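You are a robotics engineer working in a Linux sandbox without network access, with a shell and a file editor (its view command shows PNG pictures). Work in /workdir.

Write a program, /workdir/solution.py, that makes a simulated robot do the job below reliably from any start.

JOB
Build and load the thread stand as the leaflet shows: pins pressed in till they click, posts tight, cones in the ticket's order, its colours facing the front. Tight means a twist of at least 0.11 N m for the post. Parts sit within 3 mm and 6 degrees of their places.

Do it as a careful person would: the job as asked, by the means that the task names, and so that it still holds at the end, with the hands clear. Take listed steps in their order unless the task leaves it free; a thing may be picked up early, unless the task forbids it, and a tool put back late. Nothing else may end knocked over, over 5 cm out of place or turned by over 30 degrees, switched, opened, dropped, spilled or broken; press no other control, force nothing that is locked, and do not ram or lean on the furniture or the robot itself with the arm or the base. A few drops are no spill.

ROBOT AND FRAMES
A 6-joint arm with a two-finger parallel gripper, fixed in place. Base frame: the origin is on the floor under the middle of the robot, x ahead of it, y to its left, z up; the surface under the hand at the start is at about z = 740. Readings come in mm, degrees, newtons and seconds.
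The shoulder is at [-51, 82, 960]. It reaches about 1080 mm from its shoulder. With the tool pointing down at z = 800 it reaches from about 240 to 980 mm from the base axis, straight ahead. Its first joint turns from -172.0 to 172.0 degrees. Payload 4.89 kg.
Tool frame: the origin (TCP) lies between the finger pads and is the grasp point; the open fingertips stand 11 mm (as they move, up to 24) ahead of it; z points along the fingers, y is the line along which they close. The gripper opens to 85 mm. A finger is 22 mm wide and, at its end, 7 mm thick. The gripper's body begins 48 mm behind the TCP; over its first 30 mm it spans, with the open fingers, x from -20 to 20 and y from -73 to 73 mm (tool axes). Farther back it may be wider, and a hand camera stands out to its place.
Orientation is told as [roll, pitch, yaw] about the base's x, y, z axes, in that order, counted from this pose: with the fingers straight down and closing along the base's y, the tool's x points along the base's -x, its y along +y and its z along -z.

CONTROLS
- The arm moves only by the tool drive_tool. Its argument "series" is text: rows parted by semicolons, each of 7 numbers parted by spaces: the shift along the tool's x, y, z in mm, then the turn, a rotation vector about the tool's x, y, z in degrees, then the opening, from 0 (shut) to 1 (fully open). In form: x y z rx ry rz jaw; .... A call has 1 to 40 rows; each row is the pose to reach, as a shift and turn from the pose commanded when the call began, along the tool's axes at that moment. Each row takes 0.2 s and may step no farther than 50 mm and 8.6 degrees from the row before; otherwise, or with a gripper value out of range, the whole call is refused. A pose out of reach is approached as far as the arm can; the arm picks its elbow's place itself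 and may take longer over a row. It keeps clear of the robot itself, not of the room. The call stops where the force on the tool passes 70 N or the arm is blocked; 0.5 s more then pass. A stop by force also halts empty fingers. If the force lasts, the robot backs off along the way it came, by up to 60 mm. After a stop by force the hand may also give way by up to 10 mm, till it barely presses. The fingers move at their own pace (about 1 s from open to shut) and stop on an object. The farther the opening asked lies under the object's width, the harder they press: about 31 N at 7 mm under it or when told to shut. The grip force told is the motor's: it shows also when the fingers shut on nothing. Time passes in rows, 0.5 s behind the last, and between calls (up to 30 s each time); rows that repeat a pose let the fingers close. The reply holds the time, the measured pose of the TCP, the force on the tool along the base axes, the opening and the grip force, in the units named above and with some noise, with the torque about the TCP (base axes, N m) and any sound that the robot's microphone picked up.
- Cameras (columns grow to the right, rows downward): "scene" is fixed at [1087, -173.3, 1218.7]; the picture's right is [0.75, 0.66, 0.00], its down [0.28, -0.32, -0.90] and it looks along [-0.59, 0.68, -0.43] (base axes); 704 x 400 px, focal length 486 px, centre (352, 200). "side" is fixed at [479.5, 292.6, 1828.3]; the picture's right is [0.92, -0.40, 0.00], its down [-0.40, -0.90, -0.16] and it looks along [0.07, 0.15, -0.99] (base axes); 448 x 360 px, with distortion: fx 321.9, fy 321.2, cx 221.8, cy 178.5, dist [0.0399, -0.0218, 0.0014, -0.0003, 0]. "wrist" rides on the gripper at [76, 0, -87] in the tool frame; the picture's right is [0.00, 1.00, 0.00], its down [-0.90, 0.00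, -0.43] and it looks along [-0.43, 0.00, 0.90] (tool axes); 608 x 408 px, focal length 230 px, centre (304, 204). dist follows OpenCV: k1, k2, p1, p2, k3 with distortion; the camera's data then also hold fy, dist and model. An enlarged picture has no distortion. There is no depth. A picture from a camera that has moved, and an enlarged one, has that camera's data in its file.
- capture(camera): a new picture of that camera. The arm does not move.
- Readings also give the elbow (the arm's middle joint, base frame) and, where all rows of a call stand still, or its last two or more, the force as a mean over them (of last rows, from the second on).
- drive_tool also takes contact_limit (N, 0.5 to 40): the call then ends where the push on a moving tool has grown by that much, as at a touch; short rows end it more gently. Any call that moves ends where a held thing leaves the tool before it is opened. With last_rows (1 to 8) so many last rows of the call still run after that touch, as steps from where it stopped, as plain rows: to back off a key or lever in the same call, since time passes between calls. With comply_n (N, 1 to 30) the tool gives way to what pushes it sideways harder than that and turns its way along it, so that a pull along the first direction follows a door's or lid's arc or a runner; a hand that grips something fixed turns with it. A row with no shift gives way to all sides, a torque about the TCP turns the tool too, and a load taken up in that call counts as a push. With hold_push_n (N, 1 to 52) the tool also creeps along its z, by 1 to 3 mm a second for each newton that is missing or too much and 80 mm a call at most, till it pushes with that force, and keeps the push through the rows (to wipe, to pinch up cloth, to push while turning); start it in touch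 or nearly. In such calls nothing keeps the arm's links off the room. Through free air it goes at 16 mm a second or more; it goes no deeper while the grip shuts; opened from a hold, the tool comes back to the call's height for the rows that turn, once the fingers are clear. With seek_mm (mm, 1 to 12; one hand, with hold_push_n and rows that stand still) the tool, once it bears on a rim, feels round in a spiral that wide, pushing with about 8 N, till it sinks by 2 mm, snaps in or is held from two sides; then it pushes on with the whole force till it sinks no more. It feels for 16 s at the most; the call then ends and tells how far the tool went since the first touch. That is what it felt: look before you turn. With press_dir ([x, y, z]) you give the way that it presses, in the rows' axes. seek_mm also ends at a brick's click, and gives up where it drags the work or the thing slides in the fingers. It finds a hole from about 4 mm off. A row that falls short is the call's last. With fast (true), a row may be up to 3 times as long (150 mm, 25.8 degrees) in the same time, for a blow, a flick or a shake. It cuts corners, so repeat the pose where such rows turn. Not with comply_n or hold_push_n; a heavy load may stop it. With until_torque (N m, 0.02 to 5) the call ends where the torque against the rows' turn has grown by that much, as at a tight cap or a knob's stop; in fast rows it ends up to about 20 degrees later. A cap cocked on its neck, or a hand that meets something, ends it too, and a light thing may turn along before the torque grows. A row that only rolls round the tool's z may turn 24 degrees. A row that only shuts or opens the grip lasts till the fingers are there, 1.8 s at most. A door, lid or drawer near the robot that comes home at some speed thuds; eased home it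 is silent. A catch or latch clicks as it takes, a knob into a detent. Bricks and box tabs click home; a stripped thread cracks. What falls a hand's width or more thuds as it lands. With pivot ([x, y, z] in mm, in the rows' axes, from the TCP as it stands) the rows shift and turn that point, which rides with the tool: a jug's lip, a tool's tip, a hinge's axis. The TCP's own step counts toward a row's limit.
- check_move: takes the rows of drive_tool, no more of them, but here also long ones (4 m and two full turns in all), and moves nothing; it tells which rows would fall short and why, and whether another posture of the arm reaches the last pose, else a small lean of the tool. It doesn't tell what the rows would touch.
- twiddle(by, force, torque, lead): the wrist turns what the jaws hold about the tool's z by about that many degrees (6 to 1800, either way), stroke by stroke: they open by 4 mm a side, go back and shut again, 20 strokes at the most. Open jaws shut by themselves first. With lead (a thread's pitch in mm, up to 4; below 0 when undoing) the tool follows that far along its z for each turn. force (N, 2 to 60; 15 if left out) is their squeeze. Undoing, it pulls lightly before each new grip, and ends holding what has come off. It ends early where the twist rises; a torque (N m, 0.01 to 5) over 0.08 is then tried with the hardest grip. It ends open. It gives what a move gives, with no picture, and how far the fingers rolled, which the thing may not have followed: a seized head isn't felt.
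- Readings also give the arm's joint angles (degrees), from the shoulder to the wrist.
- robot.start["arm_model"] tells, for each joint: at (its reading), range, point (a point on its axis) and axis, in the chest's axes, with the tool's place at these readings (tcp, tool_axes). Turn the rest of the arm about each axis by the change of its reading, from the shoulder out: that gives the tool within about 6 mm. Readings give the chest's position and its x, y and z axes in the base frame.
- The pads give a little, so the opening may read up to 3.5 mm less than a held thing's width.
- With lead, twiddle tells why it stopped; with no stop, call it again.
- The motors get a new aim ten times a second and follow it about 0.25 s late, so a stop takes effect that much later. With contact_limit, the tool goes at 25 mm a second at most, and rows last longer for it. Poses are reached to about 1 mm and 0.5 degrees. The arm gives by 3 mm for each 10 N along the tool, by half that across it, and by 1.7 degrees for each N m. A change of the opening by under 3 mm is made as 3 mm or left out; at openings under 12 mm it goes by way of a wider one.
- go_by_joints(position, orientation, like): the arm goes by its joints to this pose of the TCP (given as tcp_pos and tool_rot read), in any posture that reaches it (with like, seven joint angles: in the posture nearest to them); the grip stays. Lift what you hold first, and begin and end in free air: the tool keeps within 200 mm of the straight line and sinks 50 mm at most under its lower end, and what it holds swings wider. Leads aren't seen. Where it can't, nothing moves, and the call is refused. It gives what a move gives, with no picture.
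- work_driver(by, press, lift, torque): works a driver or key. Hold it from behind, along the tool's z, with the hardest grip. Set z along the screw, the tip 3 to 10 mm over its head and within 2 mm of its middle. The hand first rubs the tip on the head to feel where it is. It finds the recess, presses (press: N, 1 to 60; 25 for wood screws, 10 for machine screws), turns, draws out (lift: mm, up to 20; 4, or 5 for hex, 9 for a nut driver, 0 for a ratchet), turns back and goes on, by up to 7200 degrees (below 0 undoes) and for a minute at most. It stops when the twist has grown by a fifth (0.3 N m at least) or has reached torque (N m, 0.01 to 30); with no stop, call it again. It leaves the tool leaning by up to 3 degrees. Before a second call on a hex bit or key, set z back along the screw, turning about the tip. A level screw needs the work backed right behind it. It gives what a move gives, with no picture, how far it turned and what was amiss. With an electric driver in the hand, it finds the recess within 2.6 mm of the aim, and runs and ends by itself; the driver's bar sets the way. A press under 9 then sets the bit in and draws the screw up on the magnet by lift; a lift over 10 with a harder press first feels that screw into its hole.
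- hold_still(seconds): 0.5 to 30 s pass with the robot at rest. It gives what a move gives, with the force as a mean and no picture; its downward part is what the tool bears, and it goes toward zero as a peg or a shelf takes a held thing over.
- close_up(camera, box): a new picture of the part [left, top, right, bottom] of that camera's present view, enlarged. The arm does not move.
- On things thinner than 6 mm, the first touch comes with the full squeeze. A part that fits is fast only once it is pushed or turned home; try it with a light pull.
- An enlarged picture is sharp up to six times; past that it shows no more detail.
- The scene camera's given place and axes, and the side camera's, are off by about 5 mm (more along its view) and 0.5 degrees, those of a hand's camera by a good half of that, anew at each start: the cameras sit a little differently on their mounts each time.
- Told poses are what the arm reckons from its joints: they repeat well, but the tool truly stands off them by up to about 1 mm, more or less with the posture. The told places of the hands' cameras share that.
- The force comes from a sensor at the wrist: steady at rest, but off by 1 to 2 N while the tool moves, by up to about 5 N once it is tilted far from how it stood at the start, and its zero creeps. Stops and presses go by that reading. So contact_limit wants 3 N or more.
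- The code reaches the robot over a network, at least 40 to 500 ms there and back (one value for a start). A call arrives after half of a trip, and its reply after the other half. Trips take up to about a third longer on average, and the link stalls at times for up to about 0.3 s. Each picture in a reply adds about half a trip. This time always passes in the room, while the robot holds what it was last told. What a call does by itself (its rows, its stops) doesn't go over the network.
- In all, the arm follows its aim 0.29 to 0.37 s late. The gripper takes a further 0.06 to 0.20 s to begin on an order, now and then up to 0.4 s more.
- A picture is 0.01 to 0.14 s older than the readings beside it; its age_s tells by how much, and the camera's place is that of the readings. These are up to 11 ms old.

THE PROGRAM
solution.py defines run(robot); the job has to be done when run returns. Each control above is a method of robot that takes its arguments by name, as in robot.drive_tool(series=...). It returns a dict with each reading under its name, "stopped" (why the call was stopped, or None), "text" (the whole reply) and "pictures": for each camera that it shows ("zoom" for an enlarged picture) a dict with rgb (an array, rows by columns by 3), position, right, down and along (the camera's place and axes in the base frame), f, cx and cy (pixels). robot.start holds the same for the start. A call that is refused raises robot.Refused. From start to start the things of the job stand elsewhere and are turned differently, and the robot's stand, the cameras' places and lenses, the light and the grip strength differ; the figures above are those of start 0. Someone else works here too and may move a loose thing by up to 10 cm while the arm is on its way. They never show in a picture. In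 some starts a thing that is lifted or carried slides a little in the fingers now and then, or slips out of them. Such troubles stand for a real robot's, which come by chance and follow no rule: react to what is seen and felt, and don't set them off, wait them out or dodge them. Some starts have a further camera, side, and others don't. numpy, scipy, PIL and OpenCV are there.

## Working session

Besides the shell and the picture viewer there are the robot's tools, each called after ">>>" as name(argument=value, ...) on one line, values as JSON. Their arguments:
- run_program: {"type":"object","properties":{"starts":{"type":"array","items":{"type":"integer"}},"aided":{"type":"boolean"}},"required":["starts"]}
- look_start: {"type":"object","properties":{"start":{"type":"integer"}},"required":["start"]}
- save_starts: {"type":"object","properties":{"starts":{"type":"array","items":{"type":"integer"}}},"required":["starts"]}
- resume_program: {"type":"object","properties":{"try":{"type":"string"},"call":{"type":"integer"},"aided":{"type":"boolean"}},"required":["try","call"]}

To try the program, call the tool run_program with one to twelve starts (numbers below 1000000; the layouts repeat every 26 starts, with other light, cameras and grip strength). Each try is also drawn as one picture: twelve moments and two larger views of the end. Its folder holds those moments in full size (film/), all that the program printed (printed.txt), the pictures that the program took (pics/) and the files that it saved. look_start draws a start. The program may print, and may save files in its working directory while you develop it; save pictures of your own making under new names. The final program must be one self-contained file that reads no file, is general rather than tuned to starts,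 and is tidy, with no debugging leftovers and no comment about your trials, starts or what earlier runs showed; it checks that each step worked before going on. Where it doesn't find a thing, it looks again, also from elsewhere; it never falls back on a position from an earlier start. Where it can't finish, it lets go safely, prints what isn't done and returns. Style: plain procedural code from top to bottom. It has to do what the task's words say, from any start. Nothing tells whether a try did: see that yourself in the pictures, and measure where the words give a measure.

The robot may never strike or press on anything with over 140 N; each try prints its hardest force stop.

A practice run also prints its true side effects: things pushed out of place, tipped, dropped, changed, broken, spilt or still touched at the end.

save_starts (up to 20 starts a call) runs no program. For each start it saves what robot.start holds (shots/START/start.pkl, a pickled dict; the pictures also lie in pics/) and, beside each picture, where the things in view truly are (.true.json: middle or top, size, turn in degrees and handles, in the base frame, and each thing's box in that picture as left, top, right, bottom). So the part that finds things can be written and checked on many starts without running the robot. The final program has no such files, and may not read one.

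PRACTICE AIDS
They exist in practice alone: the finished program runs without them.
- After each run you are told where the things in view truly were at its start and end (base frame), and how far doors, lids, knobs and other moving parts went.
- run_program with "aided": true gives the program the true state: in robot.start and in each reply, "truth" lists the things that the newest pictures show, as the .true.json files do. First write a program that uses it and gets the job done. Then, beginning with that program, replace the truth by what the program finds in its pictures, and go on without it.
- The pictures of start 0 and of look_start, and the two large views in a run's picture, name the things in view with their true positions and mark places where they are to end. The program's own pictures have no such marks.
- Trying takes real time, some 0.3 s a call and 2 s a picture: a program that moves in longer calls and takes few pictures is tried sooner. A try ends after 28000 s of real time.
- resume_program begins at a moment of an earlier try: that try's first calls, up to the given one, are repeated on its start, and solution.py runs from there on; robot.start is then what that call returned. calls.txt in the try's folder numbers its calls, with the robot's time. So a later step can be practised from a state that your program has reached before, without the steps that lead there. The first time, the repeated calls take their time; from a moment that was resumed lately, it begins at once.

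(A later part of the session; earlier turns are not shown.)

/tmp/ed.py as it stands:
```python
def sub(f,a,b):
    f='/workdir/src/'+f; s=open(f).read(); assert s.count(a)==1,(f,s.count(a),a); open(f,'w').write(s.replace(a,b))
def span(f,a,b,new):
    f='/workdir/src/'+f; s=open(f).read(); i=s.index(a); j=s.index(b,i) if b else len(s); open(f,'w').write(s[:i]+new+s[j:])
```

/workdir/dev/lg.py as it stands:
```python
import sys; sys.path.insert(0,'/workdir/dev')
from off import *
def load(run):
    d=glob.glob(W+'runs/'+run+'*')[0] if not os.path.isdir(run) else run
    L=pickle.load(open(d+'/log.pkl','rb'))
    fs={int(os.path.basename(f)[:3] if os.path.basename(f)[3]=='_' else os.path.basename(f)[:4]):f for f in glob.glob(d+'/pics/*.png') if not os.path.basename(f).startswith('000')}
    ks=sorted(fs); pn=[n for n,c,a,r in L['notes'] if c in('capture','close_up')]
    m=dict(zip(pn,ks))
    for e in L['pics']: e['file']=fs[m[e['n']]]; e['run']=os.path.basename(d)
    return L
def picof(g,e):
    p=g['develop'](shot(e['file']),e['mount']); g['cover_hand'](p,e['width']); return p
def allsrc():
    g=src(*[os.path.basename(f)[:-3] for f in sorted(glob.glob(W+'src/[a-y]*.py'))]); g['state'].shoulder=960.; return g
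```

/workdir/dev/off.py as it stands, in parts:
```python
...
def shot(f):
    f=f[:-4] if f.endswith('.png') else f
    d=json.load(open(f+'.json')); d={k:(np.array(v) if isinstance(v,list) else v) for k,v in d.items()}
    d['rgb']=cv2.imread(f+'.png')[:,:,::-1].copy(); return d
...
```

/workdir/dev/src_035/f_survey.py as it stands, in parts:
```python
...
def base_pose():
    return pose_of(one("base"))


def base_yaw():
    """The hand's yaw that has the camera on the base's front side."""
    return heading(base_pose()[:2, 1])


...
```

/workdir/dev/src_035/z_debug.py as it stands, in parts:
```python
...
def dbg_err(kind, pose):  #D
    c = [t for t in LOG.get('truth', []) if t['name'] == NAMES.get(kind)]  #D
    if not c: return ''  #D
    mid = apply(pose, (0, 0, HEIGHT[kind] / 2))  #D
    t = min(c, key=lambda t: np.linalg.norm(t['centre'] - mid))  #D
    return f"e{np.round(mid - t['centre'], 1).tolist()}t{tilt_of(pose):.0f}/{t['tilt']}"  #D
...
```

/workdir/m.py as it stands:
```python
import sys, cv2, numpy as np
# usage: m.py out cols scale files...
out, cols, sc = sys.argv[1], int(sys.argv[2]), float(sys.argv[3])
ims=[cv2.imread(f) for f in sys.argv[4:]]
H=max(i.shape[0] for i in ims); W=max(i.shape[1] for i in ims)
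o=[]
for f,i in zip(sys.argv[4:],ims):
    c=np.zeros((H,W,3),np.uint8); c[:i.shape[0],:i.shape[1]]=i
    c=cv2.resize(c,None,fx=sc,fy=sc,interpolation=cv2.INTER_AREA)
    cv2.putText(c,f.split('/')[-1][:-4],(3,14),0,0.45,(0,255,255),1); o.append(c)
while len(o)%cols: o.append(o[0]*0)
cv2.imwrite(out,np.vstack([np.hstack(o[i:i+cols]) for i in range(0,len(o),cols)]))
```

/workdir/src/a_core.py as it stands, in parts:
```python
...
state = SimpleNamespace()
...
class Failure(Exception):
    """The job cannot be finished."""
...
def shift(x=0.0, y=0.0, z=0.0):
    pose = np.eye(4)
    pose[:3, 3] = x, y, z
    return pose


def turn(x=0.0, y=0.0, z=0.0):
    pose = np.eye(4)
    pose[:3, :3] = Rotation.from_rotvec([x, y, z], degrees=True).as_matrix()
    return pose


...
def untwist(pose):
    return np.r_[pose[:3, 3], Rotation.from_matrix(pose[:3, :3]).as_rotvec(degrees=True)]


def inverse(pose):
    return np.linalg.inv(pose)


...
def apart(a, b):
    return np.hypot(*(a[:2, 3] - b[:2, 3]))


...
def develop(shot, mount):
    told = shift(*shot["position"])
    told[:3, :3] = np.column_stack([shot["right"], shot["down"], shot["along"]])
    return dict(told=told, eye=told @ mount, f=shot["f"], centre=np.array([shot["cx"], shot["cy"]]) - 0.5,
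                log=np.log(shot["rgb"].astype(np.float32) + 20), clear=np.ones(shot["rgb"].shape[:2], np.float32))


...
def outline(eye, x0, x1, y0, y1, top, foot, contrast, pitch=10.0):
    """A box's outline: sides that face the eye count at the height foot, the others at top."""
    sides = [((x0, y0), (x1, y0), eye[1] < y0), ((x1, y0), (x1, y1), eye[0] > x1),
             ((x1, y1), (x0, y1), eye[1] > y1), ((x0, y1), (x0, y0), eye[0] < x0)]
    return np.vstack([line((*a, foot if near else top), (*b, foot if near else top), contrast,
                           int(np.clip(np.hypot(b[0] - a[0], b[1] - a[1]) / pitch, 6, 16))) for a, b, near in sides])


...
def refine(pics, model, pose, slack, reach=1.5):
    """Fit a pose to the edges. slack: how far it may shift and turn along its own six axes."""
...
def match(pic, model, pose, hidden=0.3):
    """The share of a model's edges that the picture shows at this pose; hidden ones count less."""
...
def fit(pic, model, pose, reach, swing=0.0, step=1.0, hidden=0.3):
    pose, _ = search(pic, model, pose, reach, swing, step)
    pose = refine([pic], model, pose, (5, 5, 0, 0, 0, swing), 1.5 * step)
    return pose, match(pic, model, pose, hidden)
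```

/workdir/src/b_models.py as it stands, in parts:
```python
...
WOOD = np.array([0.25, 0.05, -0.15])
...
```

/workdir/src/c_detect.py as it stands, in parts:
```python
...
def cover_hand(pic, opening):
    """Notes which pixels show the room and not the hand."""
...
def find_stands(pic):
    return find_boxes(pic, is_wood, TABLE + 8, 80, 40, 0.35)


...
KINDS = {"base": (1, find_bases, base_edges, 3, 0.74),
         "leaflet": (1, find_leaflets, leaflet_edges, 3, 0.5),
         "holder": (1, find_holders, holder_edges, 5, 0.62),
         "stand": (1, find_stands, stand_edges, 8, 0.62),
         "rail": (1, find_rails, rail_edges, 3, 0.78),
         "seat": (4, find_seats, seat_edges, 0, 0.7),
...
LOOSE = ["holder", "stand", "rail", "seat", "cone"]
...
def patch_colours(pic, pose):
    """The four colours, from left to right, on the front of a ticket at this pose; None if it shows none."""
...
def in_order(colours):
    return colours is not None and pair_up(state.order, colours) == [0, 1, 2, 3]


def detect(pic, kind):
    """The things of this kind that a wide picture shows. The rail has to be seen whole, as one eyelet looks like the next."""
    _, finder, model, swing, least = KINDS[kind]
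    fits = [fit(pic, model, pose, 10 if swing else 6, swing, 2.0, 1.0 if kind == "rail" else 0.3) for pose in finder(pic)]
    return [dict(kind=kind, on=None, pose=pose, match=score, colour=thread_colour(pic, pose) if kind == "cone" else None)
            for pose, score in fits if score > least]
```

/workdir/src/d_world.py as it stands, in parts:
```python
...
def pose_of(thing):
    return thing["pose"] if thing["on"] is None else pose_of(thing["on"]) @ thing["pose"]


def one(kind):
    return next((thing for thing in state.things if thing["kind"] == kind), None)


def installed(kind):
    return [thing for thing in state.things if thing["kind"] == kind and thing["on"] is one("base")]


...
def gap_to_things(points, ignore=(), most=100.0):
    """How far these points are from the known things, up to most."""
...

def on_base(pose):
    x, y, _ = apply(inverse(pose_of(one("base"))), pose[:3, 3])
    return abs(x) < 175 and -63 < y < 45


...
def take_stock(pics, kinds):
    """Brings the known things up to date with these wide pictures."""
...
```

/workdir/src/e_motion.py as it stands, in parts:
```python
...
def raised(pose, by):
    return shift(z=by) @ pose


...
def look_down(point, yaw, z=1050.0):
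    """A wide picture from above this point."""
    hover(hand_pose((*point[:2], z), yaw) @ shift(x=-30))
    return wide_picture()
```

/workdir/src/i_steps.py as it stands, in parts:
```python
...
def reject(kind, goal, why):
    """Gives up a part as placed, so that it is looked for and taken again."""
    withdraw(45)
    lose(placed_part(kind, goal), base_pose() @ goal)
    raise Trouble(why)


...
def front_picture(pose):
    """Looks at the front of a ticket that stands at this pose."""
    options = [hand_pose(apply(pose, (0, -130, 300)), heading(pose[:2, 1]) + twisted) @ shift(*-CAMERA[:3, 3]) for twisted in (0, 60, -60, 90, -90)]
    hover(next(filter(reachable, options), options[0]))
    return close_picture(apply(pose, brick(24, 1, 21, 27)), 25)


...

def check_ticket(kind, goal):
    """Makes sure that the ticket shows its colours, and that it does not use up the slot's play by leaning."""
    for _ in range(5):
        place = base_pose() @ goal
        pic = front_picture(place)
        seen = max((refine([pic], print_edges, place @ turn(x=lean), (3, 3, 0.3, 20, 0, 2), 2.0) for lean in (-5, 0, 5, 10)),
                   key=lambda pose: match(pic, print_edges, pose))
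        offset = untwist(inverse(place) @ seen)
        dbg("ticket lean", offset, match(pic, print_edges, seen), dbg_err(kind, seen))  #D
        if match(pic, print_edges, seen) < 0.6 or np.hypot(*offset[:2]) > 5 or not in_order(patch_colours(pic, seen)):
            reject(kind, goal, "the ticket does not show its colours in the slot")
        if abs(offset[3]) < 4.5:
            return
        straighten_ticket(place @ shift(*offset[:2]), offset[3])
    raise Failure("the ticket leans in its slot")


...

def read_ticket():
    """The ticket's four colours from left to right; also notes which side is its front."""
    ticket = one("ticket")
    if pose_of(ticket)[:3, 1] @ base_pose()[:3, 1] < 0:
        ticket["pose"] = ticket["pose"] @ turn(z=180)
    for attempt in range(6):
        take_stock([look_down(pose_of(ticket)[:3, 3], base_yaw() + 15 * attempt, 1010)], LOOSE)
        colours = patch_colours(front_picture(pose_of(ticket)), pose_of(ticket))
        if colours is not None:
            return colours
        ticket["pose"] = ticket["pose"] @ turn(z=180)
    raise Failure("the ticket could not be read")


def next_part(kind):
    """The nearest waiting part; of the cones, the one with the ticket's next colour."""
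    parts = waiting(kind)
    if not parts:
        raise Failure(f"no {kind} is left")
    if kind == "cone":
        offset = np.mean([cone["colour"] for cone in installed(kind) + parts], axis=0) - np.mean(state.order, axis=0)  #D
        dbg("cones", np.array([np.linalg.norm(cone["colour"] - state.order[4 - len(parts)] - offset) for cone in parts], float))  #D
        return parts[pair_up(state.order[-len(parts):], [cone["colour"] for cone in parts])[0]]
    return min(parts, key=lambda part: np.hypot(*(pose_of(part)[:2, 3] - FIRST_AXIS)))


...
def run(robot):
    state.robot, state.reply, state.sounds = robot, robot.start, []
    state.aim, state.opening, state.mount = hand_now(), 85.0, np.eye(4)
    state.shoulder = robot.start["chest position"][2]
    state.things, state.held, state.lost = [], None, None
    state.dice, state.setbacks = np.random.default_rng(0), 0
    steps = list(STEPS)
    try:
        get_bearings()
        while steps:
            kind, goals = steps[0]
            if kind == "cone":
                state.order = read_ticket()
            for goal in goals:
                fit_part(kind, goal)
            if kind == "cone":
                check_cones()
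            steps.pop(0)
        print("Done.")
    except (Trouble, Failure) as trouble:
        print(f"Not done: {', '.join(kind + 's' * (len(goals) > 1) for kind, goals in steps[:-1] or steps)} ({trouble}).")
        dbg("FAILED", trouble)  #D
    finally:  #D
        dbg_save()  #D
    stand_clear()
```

View /tmp/a.png

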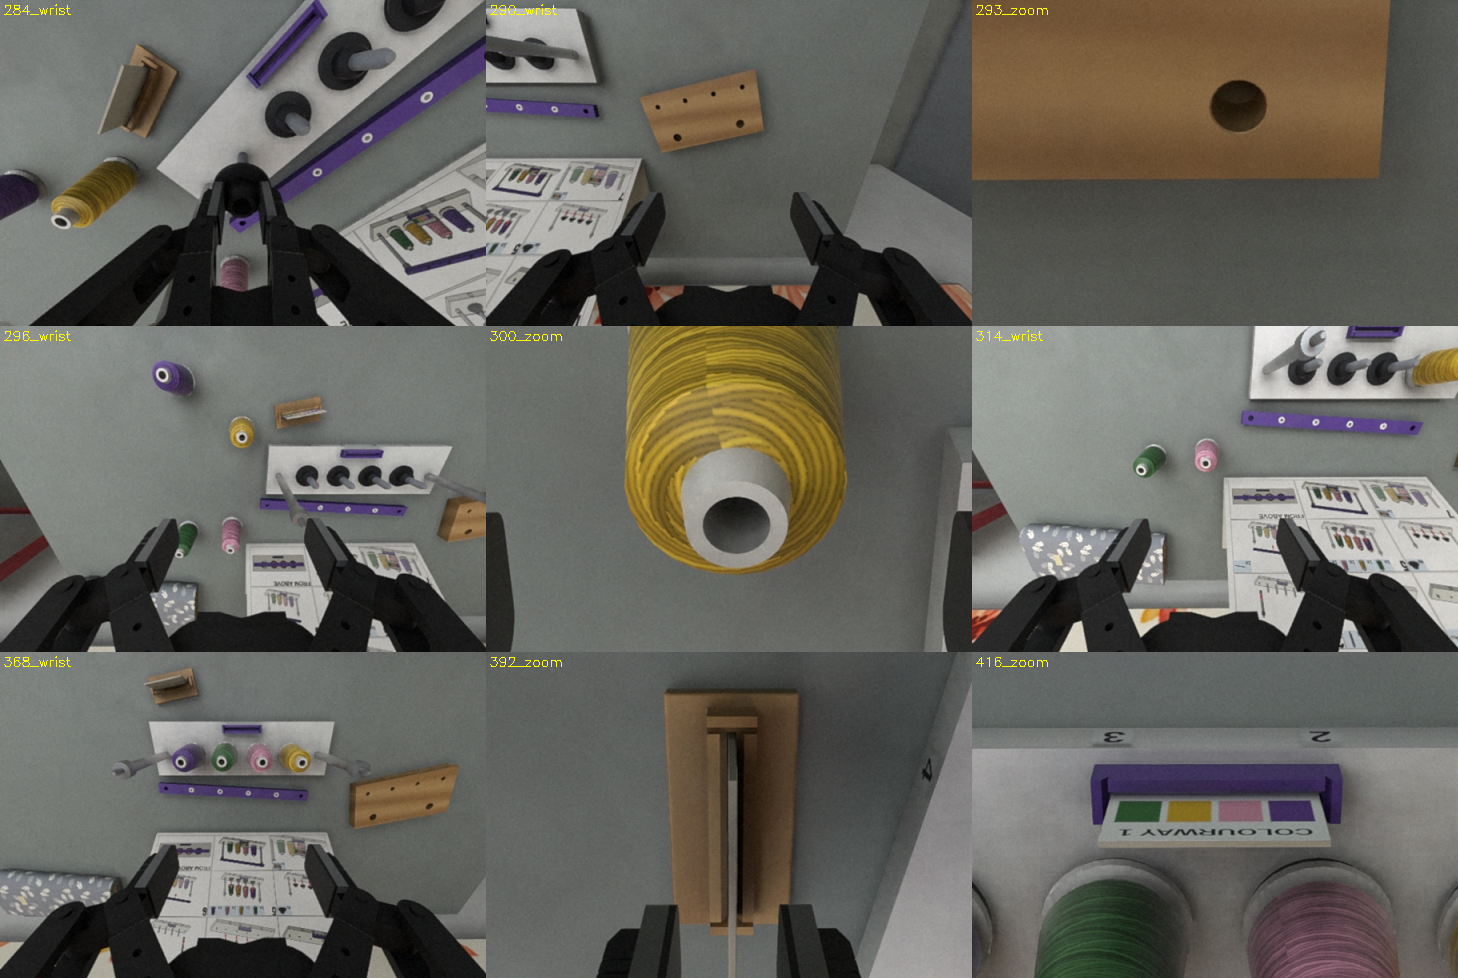

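```bash
cd /workdir && cat dev/off.py; cat src/z_debug.py; cat src/e_motion.py
```

```text
import json, glob, pickle, sys, os
import numpy as np, cv2
W='/workdir/'
def src(*names):
    g={}
    for n in names: exec(compile(open(W+'src/'+n+'.py').read(),n,'exec'),g)
    return g
def shot(f):
    f=f[:-4] if f.endswith('.png') else f
    d=json.load(open(f+'.json')); d={k:(np.array(v) if isinstance(v,list) else v) for k,v in d.items()}
    d['rgb']=cv2.imread(f+'.png')[:,:,::-1].copy(); return d
def bgr(pic,k=1):
    im=np.clip(np.exp(pic['log'])-20,0,255).astype(np.uint8)[:,:,::-1].copy()
    return cv2.resize(im,None,fx=k,fy=k,interpolation=cv2.INTER_CUBIC) if k!=1 else im
def draw(g,im,pic,model,pose,k=1,col=None):
    _,px,n,c=g['lay_out'](pic,model,pose)
    w=max(1.5,0.6/g['pixel_size'](pic,pose))
    a=g['agreement'](cv2.GaussianBlur(pic['log'],(0,0),.5*w),px,n,c,w)
    for p,s in zip(px,a):
        if np.abs(p).max()<5000: cv2.circle(im,tuple(int(round(v)) for v in ((p+.5)*k-.5)*16),20,col or ((0,255,0) if s>.6 else (0,255,255) if s>.2 else (0,0,255)),-1,cv2.LINE_AA,4)
    return im
def mont(ims,cols,out='/tmp/a.png',sc=1):
    H=max(i.shape[0] for i in ims); Wd=max(i.shape[1] for i in ims); o=[]
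    for i in ims:
        c=np.zeros((H,Wd,3),np.uint8); c[:i.shape[0],:i.shape[1]]=i; o.append(c)
    while len(o)%cols: o.append(o[0]*0)
    m=np.vstack([np.hstack(o[i:i+cols]) for i in range(0,len(o),cols)])
    cv2.imwrite(out,cv2.resize(m,None,fx=sc,fy=sc,interpolation=cv2.INTER_AREA) if sc!=1 else m)
def top(g,pic,pose,hx,hy,res,grid=10):
    "rectified view on the xy plane of pose, y up"
    x,y=np.meshgrid(np.arange(-hx,hx,res),-np.arange(-hy,hy,res))
    im=g['sample'](pic['log'],g['project'](pic,g['apply'](pose,np.stack([x,y,0*x],-1))))
    im=np.clip(np.nan_to_num(np.exp(im)-20),0,255).astype(np.uint8)[:,:,::-1].copy()
    if grid:
        for v in np.arange(-(hx//grid)*grid,hx,grid):
            for w in np.arange(-(hy//grid)*grid,hy,grid):
                cv2.circle(im,(int(round((v+hx)/res)),int(round((hy-w)/res))),1,(0,0,255) if v==0 or w==0 else (255,255,0),-1)
    return im
import pickle  #D
LOG = dict(pics=[], notes=[])  #D
NAMES = {'seat': 'cone seat', 'cone': 'embroidery cone', 'rail': 'guide rail', 'ticket': 'colour ticket', 'pin': 'spool pin', 'post': 'post'}  #D
HEIGHT = dict(seat=22, cone=85, rail=12, ticket=48, pin=69, post=165)  #D
def dbg(*a):  #D
    with open('dbg.txt', 'a') as f: print(f"[{LOG.get('n', 0)}]", *[np.round(np.array(v, float), 2).tolist() if isinstance(v, (np.ndarray, float, np.floating)) else v for v in a], file=f)  #D
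def dbg_call(control, arguments):  #D
    LOG['n'] = LOG.get('n', 0) + 1  #D
    r = state.reply  #D
    if r.get('truth') and r.get('pictures'): LOG['truth'] = r['truth']  #D
    heard = [l for l in r['text'].splitlines() if l.startswith('heard')]  #D
    LOG['notes'].append((LOG['n'], control, {k: v for k, v in arguments.items() if k != 'series'}, {k: v for k, v in r.items() if k not in ('pictures', 'truth')}))  #D
    if r.get('stopped') or heard: dbg('   ', control, str(r['stopped'])[:17] + '..' + str(r['stopped'])[-28:], heard, r['tcp_pos'], r['force'], r['grip_width'])  #D
def dbg_pic(pic):  #D
    LOG['pics'].append(dict(n=LOG['n'], mount=state.mount, hand=hand_now(), width=state.reply['grip_width'], truth=state.reply.get('truth'), held=state.held and dict(state.held), things=[(t['kind'], pose_of(t), t['on'] and t['on']['kind']) for t in state.things]))  #D
def dbg_tag(tag, **kw):  #D
    LOG['pics'][-1].update(tag=tag, **kw)  #D
def dbg_err(kind, pose):  #D
    c = [t for t in LOG.get('truth', []) if t['name'] == NAMES.get(kind)]  #D
    if not c: return ''  #D
    mid = apply(pose, (0, 0, HEIGHT[kind] / 2))  #D
    t = min(c, key=lambda t: np.linalg.norm(t['centre'] - mid))  #D
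    return f"e{np.round(mid - t['centre'], 1).tolist()}t{tilt_of(pose):.0f}/{t['tilt']}"  #D
def dbg_world():  #D
    B = inverse(base_pose())  #D
    dbg('base', base_pose()[:2, 3], heading(base_pose()[:2, 0]), ' '.join(f"{t['kind']}{np.round((B @ pose_of(t))[:2, 3]).astype(int).tolist()}{t.get('match', 0):.2f}" for t in state.things if t['on'] is None))  #D
def dbg_save():  #D
    pickle.dump(LOG, open('log.pkl', 'wb'))  #D
def dbg_state(kind, goal):  #D
    LOG.setdefault('states', {})[LOG['n']] = pickle.dumps((kind, goal, {k: v for k, v in vars(state).items() if k not in ('robot', 'reply')}))  #D
# ---------------------------------------------------------------- moving the arm

FIRST_AXIS = np.array([60.0, 0.0])
UPPER_ARM, FOREARM, MOST_STRETCH = 425.0, 392.0, 813.0
DOWN = turn(y=180)


def hand_pose(point, yaw, lean=0.0):
    """Fingers down at this point; a lean swings them away from the camera's side."""
    return shift(*point) @ turn(z=yaw) @ DOWN @ turn(y=-lean)


def raised(pose, by):
    return shift(z=by) @ pose


def wrist_links(pose):
    """For this hand pose: where the wrist's last two axes meet, and the ways its two links lead from there to the forearm."""
    wrist = pose[:3, 3] - 242 * pose[:3, 2]
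    out = wrist[:2] - FIRST_AXIS
    first = np.arctan2(out[1], out[0]) - np.arcsin(min(1.0, 134 / np.hypot(*out)))
    across = np.array([np.sin(first), -np.cos(first), 0])
    return wrist, unit(np.cross(pose[:3, 2], across)), across


def arm_beads(pose):
    """Spheres that fill the wrist and the near half of the forearm, for this hand pose."""
    wrist, inward, across = wrist_links(pose)
    end = wrist + 100 * inward + 134 * across
    back = [*FIRST_AXIS, state.shoulder] - end
    span = np.linalg.norm(back)
    bend = np.arccos(np.clip((span ** 2 + FOREARM ** 2 - UPPER_ARM ** 2) / (2 * span * FOREARM), -1, 1))
    forearm = np.cos(bend) * back / span + np.sin(bend) * unit(np.cross(back, np.cross((0, 0, 1), back)))
    return np.array([(*(end - along * across), 58) for along in (0, 74, 149)] + [(*(end + along * forearm), 46) for along in (70, 125, 180, 235)])


def arm_strain(pose):
    """How far the arm is stretched for this pose, and its last joint's angle."""
    wrist, inward, across = wrist_links(pose)
    return (np.linalg.norm(wrist + 100 * inward + 134 * across - [*FIRST_AXIS, state.shoulder]),
            heading([inward @ pose[:3, 0], -inward @ pose[:3, 1]]))


def reachable(pose):
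    stretch, last = arm_strain(pose)
    return 260 < stretch < MOST_STRETCH and abs(last) < 155 and lowest(arm_beads(pose)) > TABLE + 15


def within_reach(pose):
    while arm_strain(pose)[0] > MOST_STRETCH + 2:
        inward = FIRST_AXIS - pose[:2, 3]
        pose = shift(*inward * 2 / np.linalg.norm(inward)) @ pose
    return pose


def unfold(pose):
    """A hand pose as place, yaw (counted so that the last joint keeps to its range) and swing."""
    _, _, z, w = Rotation.from_matrix((pose @ DOWN)[:3, :3]).as_quat()
    middle = heading(pose[:2, 3] - FIRST_AXIS) - 12
    yaw = middle + wrap(2 * heading([w, z]) - middle)
    return np.r_[pose[:3, 3], yaw, untwist(turn(z=-yaw) @ pose @ DOWN)[3:5]]


def between(a, b, step=30.0):
    """Poses that lead straight from a to b, a row apart."""
    a, b = unfold(a), unfold(b)
    count = int(np.ceil(max(np.linalg.norm((b - a)[:3]) / step, np.linalg.norm((b - a)[3:]) / 8, 0.01)))
    return [shift(*v[:3]) @ turn(z=v[3]) @ turn(*v[4:]) @ DOWN for v in np.linspace(a, b, count + 1)[1:]]


def hand_now():
    return shift(*state.reply["tcp_pos"]) @ turn(z=state.reply["tool_rot"][2]) @ turn(y=state.reply["tool_rot"][1]) \
        @ turn(x=state.reply["tool_rot"][0]) @ DOWN


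def height_over(pose):
    return hand_now()[2, 3] - pose[2, 3]


def call(control, **arguments):
    try:
        state.reply = {**state.reply, **getattr(state.robot, control)(**arguments)}
    except state.robot.Refused as refusal:
        raise Trouble(f"the robot refused a call: {refusal}") from None
    state.sounds += [text for text in state.reply["text"].splitlines() if text.startswith("heard")]
    dbg_call(control, arguments)  #D
    return state.reply


def check_grip():
    """Notices when the held part has left the fingers."""
    part = state.held
    if part and ("left the tool" in (state.reply["stopped"] or "") or state.reply["grip_width"] < 0.9):
        state.aim = hand_now()
        lose(part, hand_now() @ part["pose"])
        raise Trouble(f"the {part['kind']} slipped out of the fingers")


def drive(poses, **options):
    """Drives through these poses and tells why the arm stopped short, if it did."""
    while poses:
        rows = [np.r_[untwist(inverse(state.aim) @ pose), state.opening / 85] for pose in poses[:40]]
        count = next((i for i, row in enumerate(rows) if np.linalg.norm(row[3:6]) > 160), len(rows))
        reply = call("drive_tool", series="; ".join(" ".join(f"{v:.3f}" for v in row) for row in rows[:count]), **options)
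        check_grip()
        state.aim, poses = poses[count - 1], poses[count:]
        if reply["stopped"] or "hold_push_n" in options:
            state.aim = hand_now()
            return reply["stopped"]
    error = untwist(inverse(state.aim) @ hand_now())
    if np.linalg.norm(state.reply["force"]) < 4:
        state.aim = state.aim @ twist(error * (1.0 if np.abs(error).max() > 2 else 0.3))
    return None


def glide(poses):
    """Drives through free air."""
    stopped = drive(poses + poses[-1:] * 2)
    if stopped:
        raise Trouble(f"the arm was stopped: {stopped}")


def move(goal, step=30.0):
    glide(between(state.aim, goal, step))


def feel(goal, limit=4.0, step=4.0):
    """Moves gently toward the goal and ends at a touch; tells whether there was one."""
    return drive(between(state.aim, goal, step) + [goal], contact_limit=limit) is not None


def set_opening(opening):
    state.opening = opening
    return drive([state.aim])


def withdraw(by):
    glide([within_reach(pose) for pose in between(state.aim, raised(state.aim, by), 15)])


def travel(goal, opening=None):
    """Goes straight up, across at the lowest height with room to spare, and straight down."""
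    start = state.aim
    opening = state.opening if opening is None else opening
    spheres = np.vstack([moving_beads(state.reply["grip_width"]), finger_beads(opening)])
    for z in np.arange(max(start[2, 3], goal[2, 3]), 1250, 15):
        tops = [raised(pose, z - pose[2, 3]) for pose in (start, goal)]
        across = [within_reach(pose) for pose in tops[:1] + between(*tops)]
        if clearance(across, spheres) > 22:
            break
    if z > start[2, 3] + 1:
        glide([within_reach(pose) for pose in between(start, tops[0], 20)])
    state.opening = opening
    glide(across[1:])
    if z > goal[2, 3] + 1:
        glide([within_reach(pose) for pose in between(tops[1], goal, 20)])


# ---------------------------------------------------------------- looking

def wide_picture():
    pic = develop(call("capture", camera="wrist")["pictures"]["wrist"], state.mount)
    cover_hand(pic, state.reply["grip_width"])
    dbg_pic(pic)  #D
    return pic


def close_picture(points, margin=12.0):
    """An enlarged picture that takes in these points."""
    lens = state.robot.start["pictures"]["wrist"]
    camera = dict(eye=hand_now() @ CAMERA @ state.mount, f=lens["f"], centre=np.array([lens["cx"], lens["cy"]]))
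    pixels = project(camera, np.atleast_2d(points))
    size = 2 * camera["centre"]
    share = np.clip(((np.ptp(pixels, axis=0) + 2 * margin / pixel_size(camera, shift(*np.atleast_2d(points)[0]))) / size).max(), 1 / 6, 0.98)
    middle = np.clip((pixels.min(0) + pixels.max(0)) / 2, size * share / 2, size * (1 - share / 2))
    box = [int(round(v)) for v in (*(middle - size * share / 2), *(middle + size * share / 2))]
    pic = develop(call("close_up", camera="wrist", box=box)["pictures"]["zoom"], state.mount)
    cover_hand(pic, state.reply["grip_width"])
    dbg_pic(pic)  #D
    return pic


def hover(pose):
    """Takes the open hand to this pose, or as near above it as reach and room allow."""
    while clearance([within_reach(pose)], hand_beads(85)) < 25:
        pose = raised(pose, 15)
    travel(within_reach(pose), 85.0)


def look_down(point, yaw, z=1050.0):
    """A wide picture from above this point."""
    hover(hand_pose((*point[:2], z), yaw) @ shift(x=-30))
    return wide_picture()
```

```bash
cd /workdir && cat > /tmp/a.py <<'EOF'
import sys,time; sys.path.insert(0,'/workdir/dev')
from lg import *
g=allsrc(); st=g['state']; g['dbg']=lambda *a:0
globals().update({k:v for k,v in g.items() if not k.startswith('__')})
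np.set_printoptions(precision=2,suppress=True)
def P(run,n,k='wrist',w=85):
    pic=develop(shot(W+f'runs/{run}/pics/{n:03d}_{k}.png'),np.eye(4)); cover_hand(pic,w); return pic
for n in (10,13,266,284,290,296,303,305):
    pic=P('048_start110',n)
    print(n,[(np.round(d['pose'][:2,3]).tolist(),round(float(d['match']),2),np.round(d['colour'],2).tolist()) for d in detect(pic,'cone')], pic['table'])
for n in (3,8,10,13,15,18,20,53,80,105,129,152,182,211,229,248,254,272,290,296):
    pic=P('048_start115',n)
    print(n,[(np.round(d['pose'][:2,3]).tolist(),round(float(d['match']),2)) for d in detect(pic,'stand')],[(np.round(d['pose'][:2,3]).tolist(),round(float(d['match']),2)) for d in detect(pic,'holder')])
EOF
python3 /tmp/a.py
```

```text
10 [([913.0, 152.0], 1.0, [-0.25999999046325684, 0.03999999910593033, -0.30000001192092896]), ([825.0, 203.0], 0.93, [0.2199999988079071, -0.07999999821186066, 0.05000000074505806])] [5.06 5.05 5.  ]
13 [([727.0, -25.0], 1.0, [-0.11999999731779099, -0.4000000059604645, 0.15000000596046448]), ([709.0, 94.0], 0.99, [0.3499999940395355, 0.15000000596046448, -0.6000000238418579]), ([826.0, 204.0], 0.79, [0.2199999988079071, -0.09000000357627869, 0.05000000074505806]), ([914.0, 153.0], 0.86, [-0.23000000417232513, 0.03999999910593033, -0.23999999463558197])] [5.06 5.05 4.99]
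266 [] [4.85 4.84 4.75]
284 [([710.0, 92.0], 0.99, [0.36000001430511475, 0.20000000298023224, -0.4399999976158142])] [5.12 5.11 5.04]
290 [([728.0, -25.0], 1.0, [-0.12999999523162842, -0.4000000059604645, 0.15000000596046448]), ([709.0, 95.0], 0.99, [0.30000001192092896, 0.11999999731779099, -0.5299999713897705]), ([826.0, 204.0], 0.8, [0.23000000417232513, -0.07000000029802322, 0.05999999865889549])] [5.07 5.06 5.  ]
296 [([709.0, 96.0], 0.96, [0.28999999165534973, 0.10999999940395355, -0.5299999713897705]), ([777.0, -60.0], 1.0, [-0.12999999523162842, -0.3700000047683716, 0.17000000178813934])] [5.13 5.12 5.06]
303 [([709.0, 94.0], 0.97, [0.30000001192092896, 0.12999999523162842, -0.5299999713897705]), ([778.0, -62.0], 1.0, [-0.10000000149011612, -0.3799999952316284, 0.17000000178813934]), ([826.0, 203.0], 0.8, [0.23000000417232513, -0.05999999865889549, 0.07999999821186066]), ([914.0, 152.0], 0.77, [-0.20999999344348907, 0.05000000074505806, -0.23999999463558197])] [5.12 5.11 5.05]
305 [([709.0, 91.0], 0.97, [0.38999998569488525, 0.2199999988079071, -0.4399999976158142]), ([826.0, 201.0], 0.96, [0.25, -0.019999999552965164, 0.12999999523162842])] [5.02 4.99 4.91]
3 [([603.0, 286.0], 0.71)] [([417.0, 762.0], 0.71)]
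8 [] []
10 [([605.0, 285.0], 0.65)] []
13 [([604.0, 284.0], 0.71)] []
15 [([603.0, 285.0], 0.63)] []
18 [] [([416.0, 763.0], 0.67)]
20 [] [([416.0, 763.0], 0.84)]
53 [] [([416.0, 762.0], 0.82)]
80 [] [([416.0, 763.0], 0.87)]
105 [] [([415.0, 763.0], 0.87)]
129 [] [([415.0, 763.0], 0.87)]
152 [] [([416.0, 763.0], 0.88)]
182 [] [([415.0, 763.0], 0.95)]
211 [([602.0, 286.0], 0.71)] []
229 [] [([416.0, 763.0], 0.82)]
248 [] [([415.0, 764.0], 0.72)]
254 [] [([416.0, 764.0], 0.76)]
272 [([395.0, 830.0], 0.62)] [([416.0, 763.0], 0.74)]
290 [] [([415.0, 763.0], 0.97)]
296 [([603.0, 285.0], 0.72)] []
```

```bash
cd /workdir && cat > /tmp/a.py <<'EOF'
import sys,time; sys.path.insert(0,'/workdir/dev')
from lg import *
g=allsrc(); st=g['state']; g['dbg']=lambda *a:0
globals().update({k:v for k,v in g.items() if not k.startswith('__')})
def P(run,n,k='wrist',w=85):
    pic=develop(shot(W+f'runs/{run}/pics/{n:03d}_{k}.png'),np.eye(4)); cover_hand(pic,w); return pic
st.things=[dict(kind='base',on=None,pose=shift(629,346,760)@turn(z=-45))]
for n in (13,284,290,296):
    take_stock([P('048_start110',n)],['cone']); print(n,[np.round(t['pose'][:2,3]).tolist() for t in st.things[1:]])
EOF
python3 /tmp/a.py; ls runs/048_start111/pics | grep png | sort -V | tr '\n' ' ' | cut -c 900-2600; echo; head -3 runs/048_start111/calls.txt; grep -n "" runs/048_start111/calls.txt | sed -n 335,372p | cut -c1-260
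```

```text
13 [[727.0, -25.0], [709.0, 94.0], [914.0, 153.0], [826.0, 204.0]]
284 [[710.0, 92.0], [914.0, 153.0], [727.0, -25.0], [826.0, 204.0]]
290 [[728.0, -25.0], [709.0, 95.0], [826.0, 204.0], [914.0, 153.0]]
296 [[777.0, -60.0], [709.0, 96.0], [826.0, 204.0], [728.0, -25.0]]
_wrist.png 367_wrist.png 370_wrist.png 379_wrist.png 390_wrist.png 393_zoom.png 400_wrist.png 418_wrist.png 420_wrist.png 423_zoom.png 426_zoom.png 428_zoom.png 430_zoom.png 432_zoom.png 434_zoom.png 436_zoom.png 438_zoom.png 447_wrist.png 460_wrist.png 462_wrist.png 466_zoom.png 468_zoom.png 470_zoom.png 472_zoom.png 474_zoom.png 476_zoom.png 478_zoom.png 480_zoom.png 494_wrist.png 496_wrist.png 499_zoom.png 501_zoom.png 503_zoom.png 505_zoom.png 507_zoom.png 509_zoom.png 511_zoom.png 513_zoom.png 527_wrist.png 529_wrist.png 532_zoom.png 534_zoom.png 536_zoom.png 538_zoom.png 540_zoom.png 542_zoom.png 544_zoom.png 546_zoom.png 556_wrist.png 573_wrist.png 575_wrist.png 578_zoom.png 580_zoom.png 583_zoom.png 585_zoom.png 587_zoom.png 589_zoom.png 591_zoom.png 593_zoom.png 603_wrist.png 619_zoom.png 630_zoom.png 

1 5.9 s drive_tool
2 7.2 s drive_tool
3 7.4 s capture
335:335 942.1 s drive_tool
336:336 944.0 s drive_tool
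337:337 947.6 s drive_tool
338:338 949.2 s drive_tool
339:339 952.9 s drive_tool
340:340 954.6 s drive_tool
341:341 956.0 s drive_tool
342:342 958.3 s drive_tool
343:343 958.5 s capture
344:344 962.1 s drive_tool
345:345 965.1 s drive_tool
346:346 965.2 s close_up
347:347 966.9 s drive_tool
348:348 969.7 s drive_tool
349:349 971.0 s drive_tool
350:350 973.0 s drive_tool
351:351 974.3 s drive_tool
352:352 976.3 s drive_tool
353:353 976.4 s capture
354:354 978.8 s drive_tool
355:355 982.8 s drive_tool
356:356 984.3 s drive_tool
357:357 985.9 s drive_tool
358:358 987.6 s drive_tool
359:359 988.8 s drive_tool
360:360 990.3 s drive_tool
361:361 993.1 s drive_tool
362:362 995.7 s drive_tool
363:363 999.4 s drive_tool
364:364 1001.2 s drive_tool
365:365 1006.7 s drive_tool
366:366 1007.9 s drive_tool
367:367 1009.6 s drive_tool
368:368 1013.4 s drive_tool
369:369 1017.9 s drive_tool
370:370 1018.0 s capture
371:371 1021.9 s drive_tool
372:372 1022.0 s capture
```

```bash
cd /workdir && d=runs/048_start111/pics; python3 m.py /tmp/a.png 3 0.8 $d/390_wrist.png $d/393_zoom.png $d/400_wrist.png $d/418_wrist.png $d/438_zoom.png $d/447_wrist.png $d/480_zoom.png $d/513_zoom.png $d/556_wrist.png $d/593_zoom.png $d/603_wrist.png $d/619_zoom.png; cat dev/x/resume.py; cat build.py; ls dev/x
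```

```text
def run(robot):
    name, n = open('/workdir/dev/resume.txt').read().split()
    kind, goal, saved = pickle.loads(pickle.load(open(f'/workdir/runs/{name}/log.pkl', 'rb'))['states'][int(n)])
    vars(state).update(saved); state.robot, state.reply = robot, robot.start; LOG['n'] = int(n)
    if 'wrist' not in robot.start.get('pictures', {}): robot.start['pictures'] = call('capture', camera='wrist')['pictures']
    try:
        fit_part(kind, goal); print('Done.')
    except (Trouble, Failure) as t:
        print('Not done', t)
    finally:
        dbg_save()
    stand_clear()
import sys, glob, re
final = 'final' in sys.argv
parts = [open(f).read() for f in sorted(glob.glob('/workdir/src/*.py'))]
extra = [a for a in sys.argv[1:] if a.endswith('.py')]
text = '\n\n'.join(p.rstrip('\n') + '\n' for p in parts + [open(e).read() for e in extra])
if final:
    text = ''.join(l for l in text.splitlines(True) if not l.rstrip().endswith('#D')).rstrip('\n') + '\n'
open('/workdir/solution.py', 'w').write(text)
compile(text, 'solution.py', 'exec'); print(len(text.splitlines()), 'lines')
dropdata.py
drops.py
exp1.py
exp2.py
exp3.py
exp4.py
flip.py
reach.py
resume.py
roll.py
```

View /tmp/a.png

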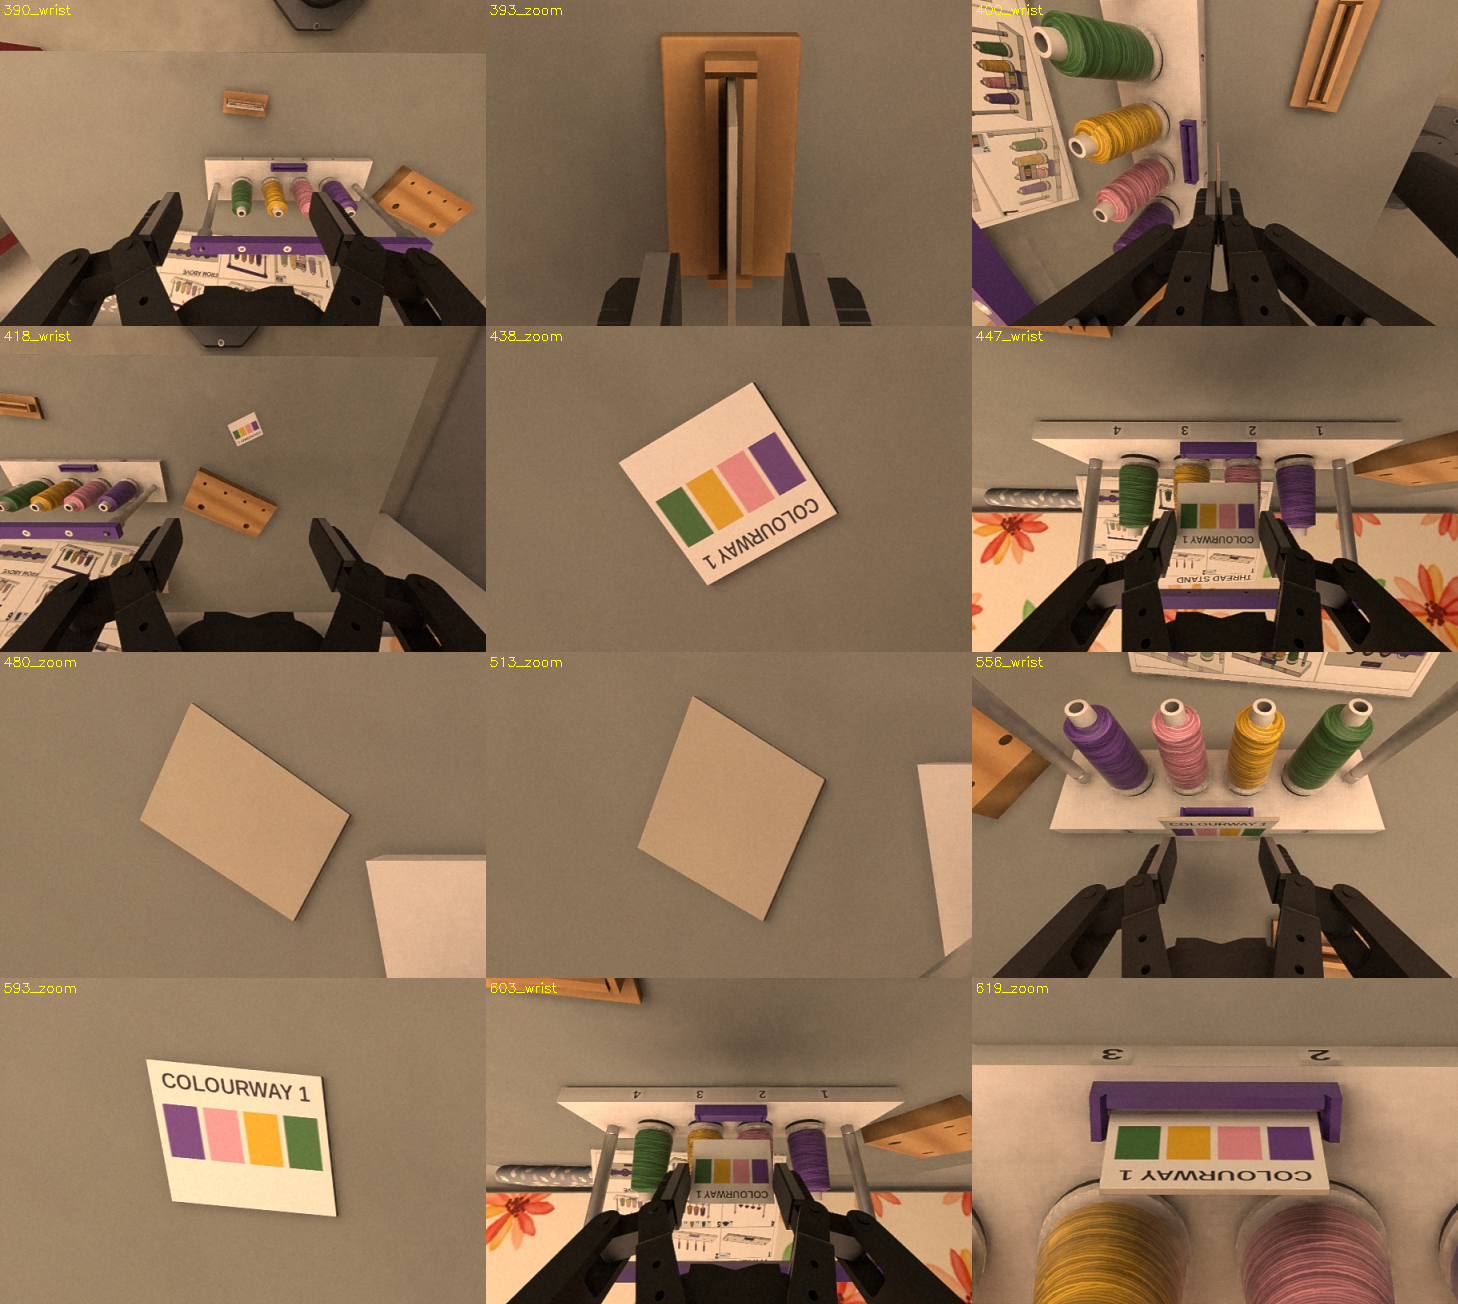

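```bash
cd /workdir && grep -n "on_base\|share_in_view\|renew(" src/*.py dev/x/*.py; cat > /tmp/e.py <<'EOF'
import sys; sys.path.insert(0,'/workdir/dev')
from ed import *
span('d_world.py','def on_base(pose):',None,'''def stands_free(new):
    """Whether a find is off the base and the holder, whose corners and holes can pass for other things."""
    small = [thing for thing in state.things if thing["kind"] not in ("base", "holder") or thing["kind"] == new["kind"]]
    return gap_to_things(raised(new["pose"], 5)[None, :3, 3], small)[0] > 5


def unlikeness(thing, new):
    """How much speaks against a known thing being this find."""
    tint = np.linalg.norm(thing["colour"] - new["colour"]) if thing["kind"] == "cone" else 0
    return apart(thing["pose"], new["pose"]) + 600 * tint - 100 * bool(thing.get("misses"))


def renew(thing, new):
    """Takes over what has been newly seen of a known thing, keeping which side is its front."""
    backward = thing["kind"] not in ("base", "leaflet") and new["pose"][:3, 0] @ thing["pose"][:3, 0] < 0
    thing.update(new, pose=new["pose"] @ turn(z=180 * backward))


def take_stock(pics, kinds):
    """Brings the known things up to date with these wide pictures. Once all are known, a find in a new place is one that has been moved."""
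    for kind in kinds:
        room = KINDS[kind][0] - (len(installed(kind)) if kind != "base" else 0)
        found = []
        for new in sorted((new for pic in pics if room for new in detect(pic, kind)), key=lambda new: -new["match"]):
            if len(found) < room and stands_free(new) and all(apart(new["pose"], other["pose"]) > 30 for other in found):
                found.append(new)
        for new in found:
            known = [thing for thing in state.things if thing["kind"] == kind and thing["on"] is None]
            same = [thing for thing in known if apart(thing["pose"], new["pose"]) <= 30]
            moved = [thing for thing in known if all(apart(thing["pose"], other["pose"]) > 30 for other in found)
                     and (thing.get("misses") or apart(thing["pose"], new["pose"]) < 160)]
            if not same and len(known) < room:
                state.things.append(new)
            elif same or moved:
                renew(min(same or moved, key=lambda thing: unlikeness(thing, new)), new)
''')
sub('e_motion.py','''def raised(pose, by):
    return shift(z=by) @ pose


''','')
sub('a_core.py','''def inverse(pose):''','''def raised(pose, by):
    return shift(z=by) @ pose


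def inverse(pose):''')
span('i_steps.py','def check_ticket(kind, goal):','        if abs(offset[3]) < 4.5:','''def find_print(pic, place):
    """The pose of a ticket that stands about here and shows the known colours; None if there is none."""
    seen = max((refine([pic], print_edges, place @ turn(x=lean), (3, 3, 0.3, 20, 0, 2), 2.0) for lean in (-5, 0, 5, 10)),
               key=lambda pose: match(pic, print_edges, pose))
    dbg("print", untwist(inverse(place) @ seen), match(pic, print_edges, seen), dbg_err("ticket", seen))  #D
    return seen if match(pic, print_edges, seen) > 0.6 and apart(seen, place) < 5 and in_order(patch_colours(pic, seen)) else None


def check_ticket(kind, goal):
    """Makes sure that the ticket shows its colours, and that it does not use up the slot's play by leaning."""
    for _ in range(5):
        place = base_pose() @ goal
        seen = find_print(front_picture(place), place)
        if seen is None:
            reject(kind, goal, "the ticket does not show its colours in the slot")
        offset = untwist(inverse(place) @ seen)
''')
span('i_steps.py','def read_ticket():','def next_part','''def read_ticket():
    """Notes the ticket's four colours from left to right, and which side is its front."""
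    ticket = one("ticket")
    if pose_of(ticket)[:3, 1] @ base_pose()[:3, 1] < 0:
        ticket["pose"] = ticket["pose"] @ turn(z=180)
    for attempt in range(6):
        take_stock([look_down(pose_of(ticket)[:3, 3], base_yaw() + 15 * attempt, 1010)], LOOSE)
        pic = front_picture(pose_of(ticket))
        state.order = patch_colours(pic, pose_of(ticket))
        if state.order is not None and find_print(pic, pose_of(ticket)) is not None:
            return
        ticket["pose"] = ticket["pose"] @ turn(z=180)
    raise Failure("the ticket could not be read")


''')
sub('i_steps.py','state.order = read_ticket()','read_ticket()')
EOF
python3 /tmp/e.py && python3 /tmp/a.py
cat > /tmp/s.py <<'EOF'
import sys,time,re; sys.path.insert(0,'/workdir/dev')
from lg import *
g=allsrc(); st=g['state']; g['dbg']=lambda *a:0
globals().update({k:v for k,v in g.items() if not k.startswith('__')})
H=WOOD-WOOD.mean()
models={'old':stand_edges,'hue':lambda eye: outline(eye,-40,40,-20,20,8,8,H,6),'hue8':lambda eye: outline(eye,-40,40,-20,20,8,8,0.8*H,6)}
runs=sorted(glob.glob(W+'runs/04[678]_*'))[int(sys.argv[1])::2]
out=[]
for d in runs:
    fs=sorted(glob.glob(d+'/pics/*_wrist.png'))[1:]
    rows=[]
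    for f in fs:
        s=shot(f)
        if s['position'][2]<1080 or int(os.path.basename(f)[:3])>420: continue
        pic=develop(s,np.eye(4)); cover_hand(pic,85)
        ps=find_stands(pic); hs=[h['pose'] for h in detect(pic,'holder')] if ps else []
        for p in ps:
            r={k:fit(pic,m,p,10,8,2.0) for k,m in models.items()}
            rows.append((int(os.path.basename(f)[:3]),r,hs))
    out.append((d,rows))
pickle.dump(out,open(f'/tmp/s{sys.argv[1]}.pkl','wb'))
EOF
(python3 /tmp/s.py 0 & python3 /tmp/s.py 1; wait)
```

```text
src/d_world.py:102:def on_base(pose):
src/d_world.py:107:def share_in_view(pic, thing):
src/d_world.py:118:            if (kind == "base" or not on_base(new["pose"])) and all(apart(new["pose"], other["pose"]) > 30 for other in found):
src/d_world.py:122:        missed.sort(key=lambda thing: max(share_in_view(pic, thing) for pic in pics))
src/d_world.py:124:            renew(old[0], found[0]["pose"])
src/d_world.py:130:def renew(thing, pose):
13 [[727.0, -25.0], [709.0, 94.0], [914.0, 153.0], [826.0, 204.0]]
284 [[727.0, -25.0], [710.0, 92.0], [914.0, 153.0], [826.0, 204.0]]
290 [[728.0, -25.0], [709.0, 95.0], [914.0, 153.0], [826.0, 204.0]]
296 [[777.0, -60.0], [709.0, 96.0], [914.0, 153.0], [826.0, 204.0]]
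```

```bash
cd /workdir && cat > /tmp/t.py <<'EOF'
import pickle,numpy as np
out=pickle.load(open('/tmp/s0.pkl','rb'))+pickle.load(open('/tmp/s1.pkl','rb'))
for k in ('old','hue','hue8'):
    best=[];bad=[];good=[]
    for d,rows in out:
        T=max(rows,key=lambda r:r[1]['old'][1]+r[1]['hue'][1])[1]['old'][0]
        b=0
        for n,r,hs in rows:
            p,s=r[k]
            if np.hypot(*(p-T)[:2,3])<12:
                good.append(s)
                if 6<n<24: b=max(b,s)
            else:
                onh=any((np.abs((np.linalg.inv(h)@p)[:2,3])<(105,57)).all() for h in hs)
                bad.append((round(float(s),2),onh,d[-3:],n))
        best.append(round(float(b),2))
    print(k,'survey best',sorted(best)[:8],'good pct',np.round(np.percentile(good,[5,25,50]),2),'bad',sorted(bad)[-3:],'bad off holder',sorted(b for b in bad if not b[1])[-3:])
EOF
python3 /tmp/t.py
```

```text
old survey best [0.62, 0.67, 0.71, 0.71, 0.72, 0.72, 0.74, 0.76] good pct [0.56 0.69 0.74] bad [(0.64, False, '114', 15), (0.64, True, '108', 359), (0.66, False, '131', 9)] bad off holder [(0.64, False, '105', 15), (0.64, False, '114', 15), (0.66, False, '131', 9)]
hue survey best [0.67, 0.68, 0.71, 0.71, 0.73, 0.73, 0.75, 0.75] good pct [0.56 0.65 0.71] bad [(0.75, False, 't98', 389), (0.77, False, '116', 18), (0.84, False, '116', 248)] bad off holder [(0.75, False, 't98', 389), (0.77, False, '116', 18), (0.84, False, '116', 248)]
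hue8 survey best [0.84, 0.85, 0.86, 0.87, 0.87, 0.87, 0.88, 0.88] good pct [0.64 0.75 0.86] bad [(0.83, False, '101', 245), (0.85, False, '116', 18), (0.92, False, '116', 248)] bad off holder [(0.83, False, '101', 245), (0.85, False, '116', 18), (0.92, False, '116', 248)]
```

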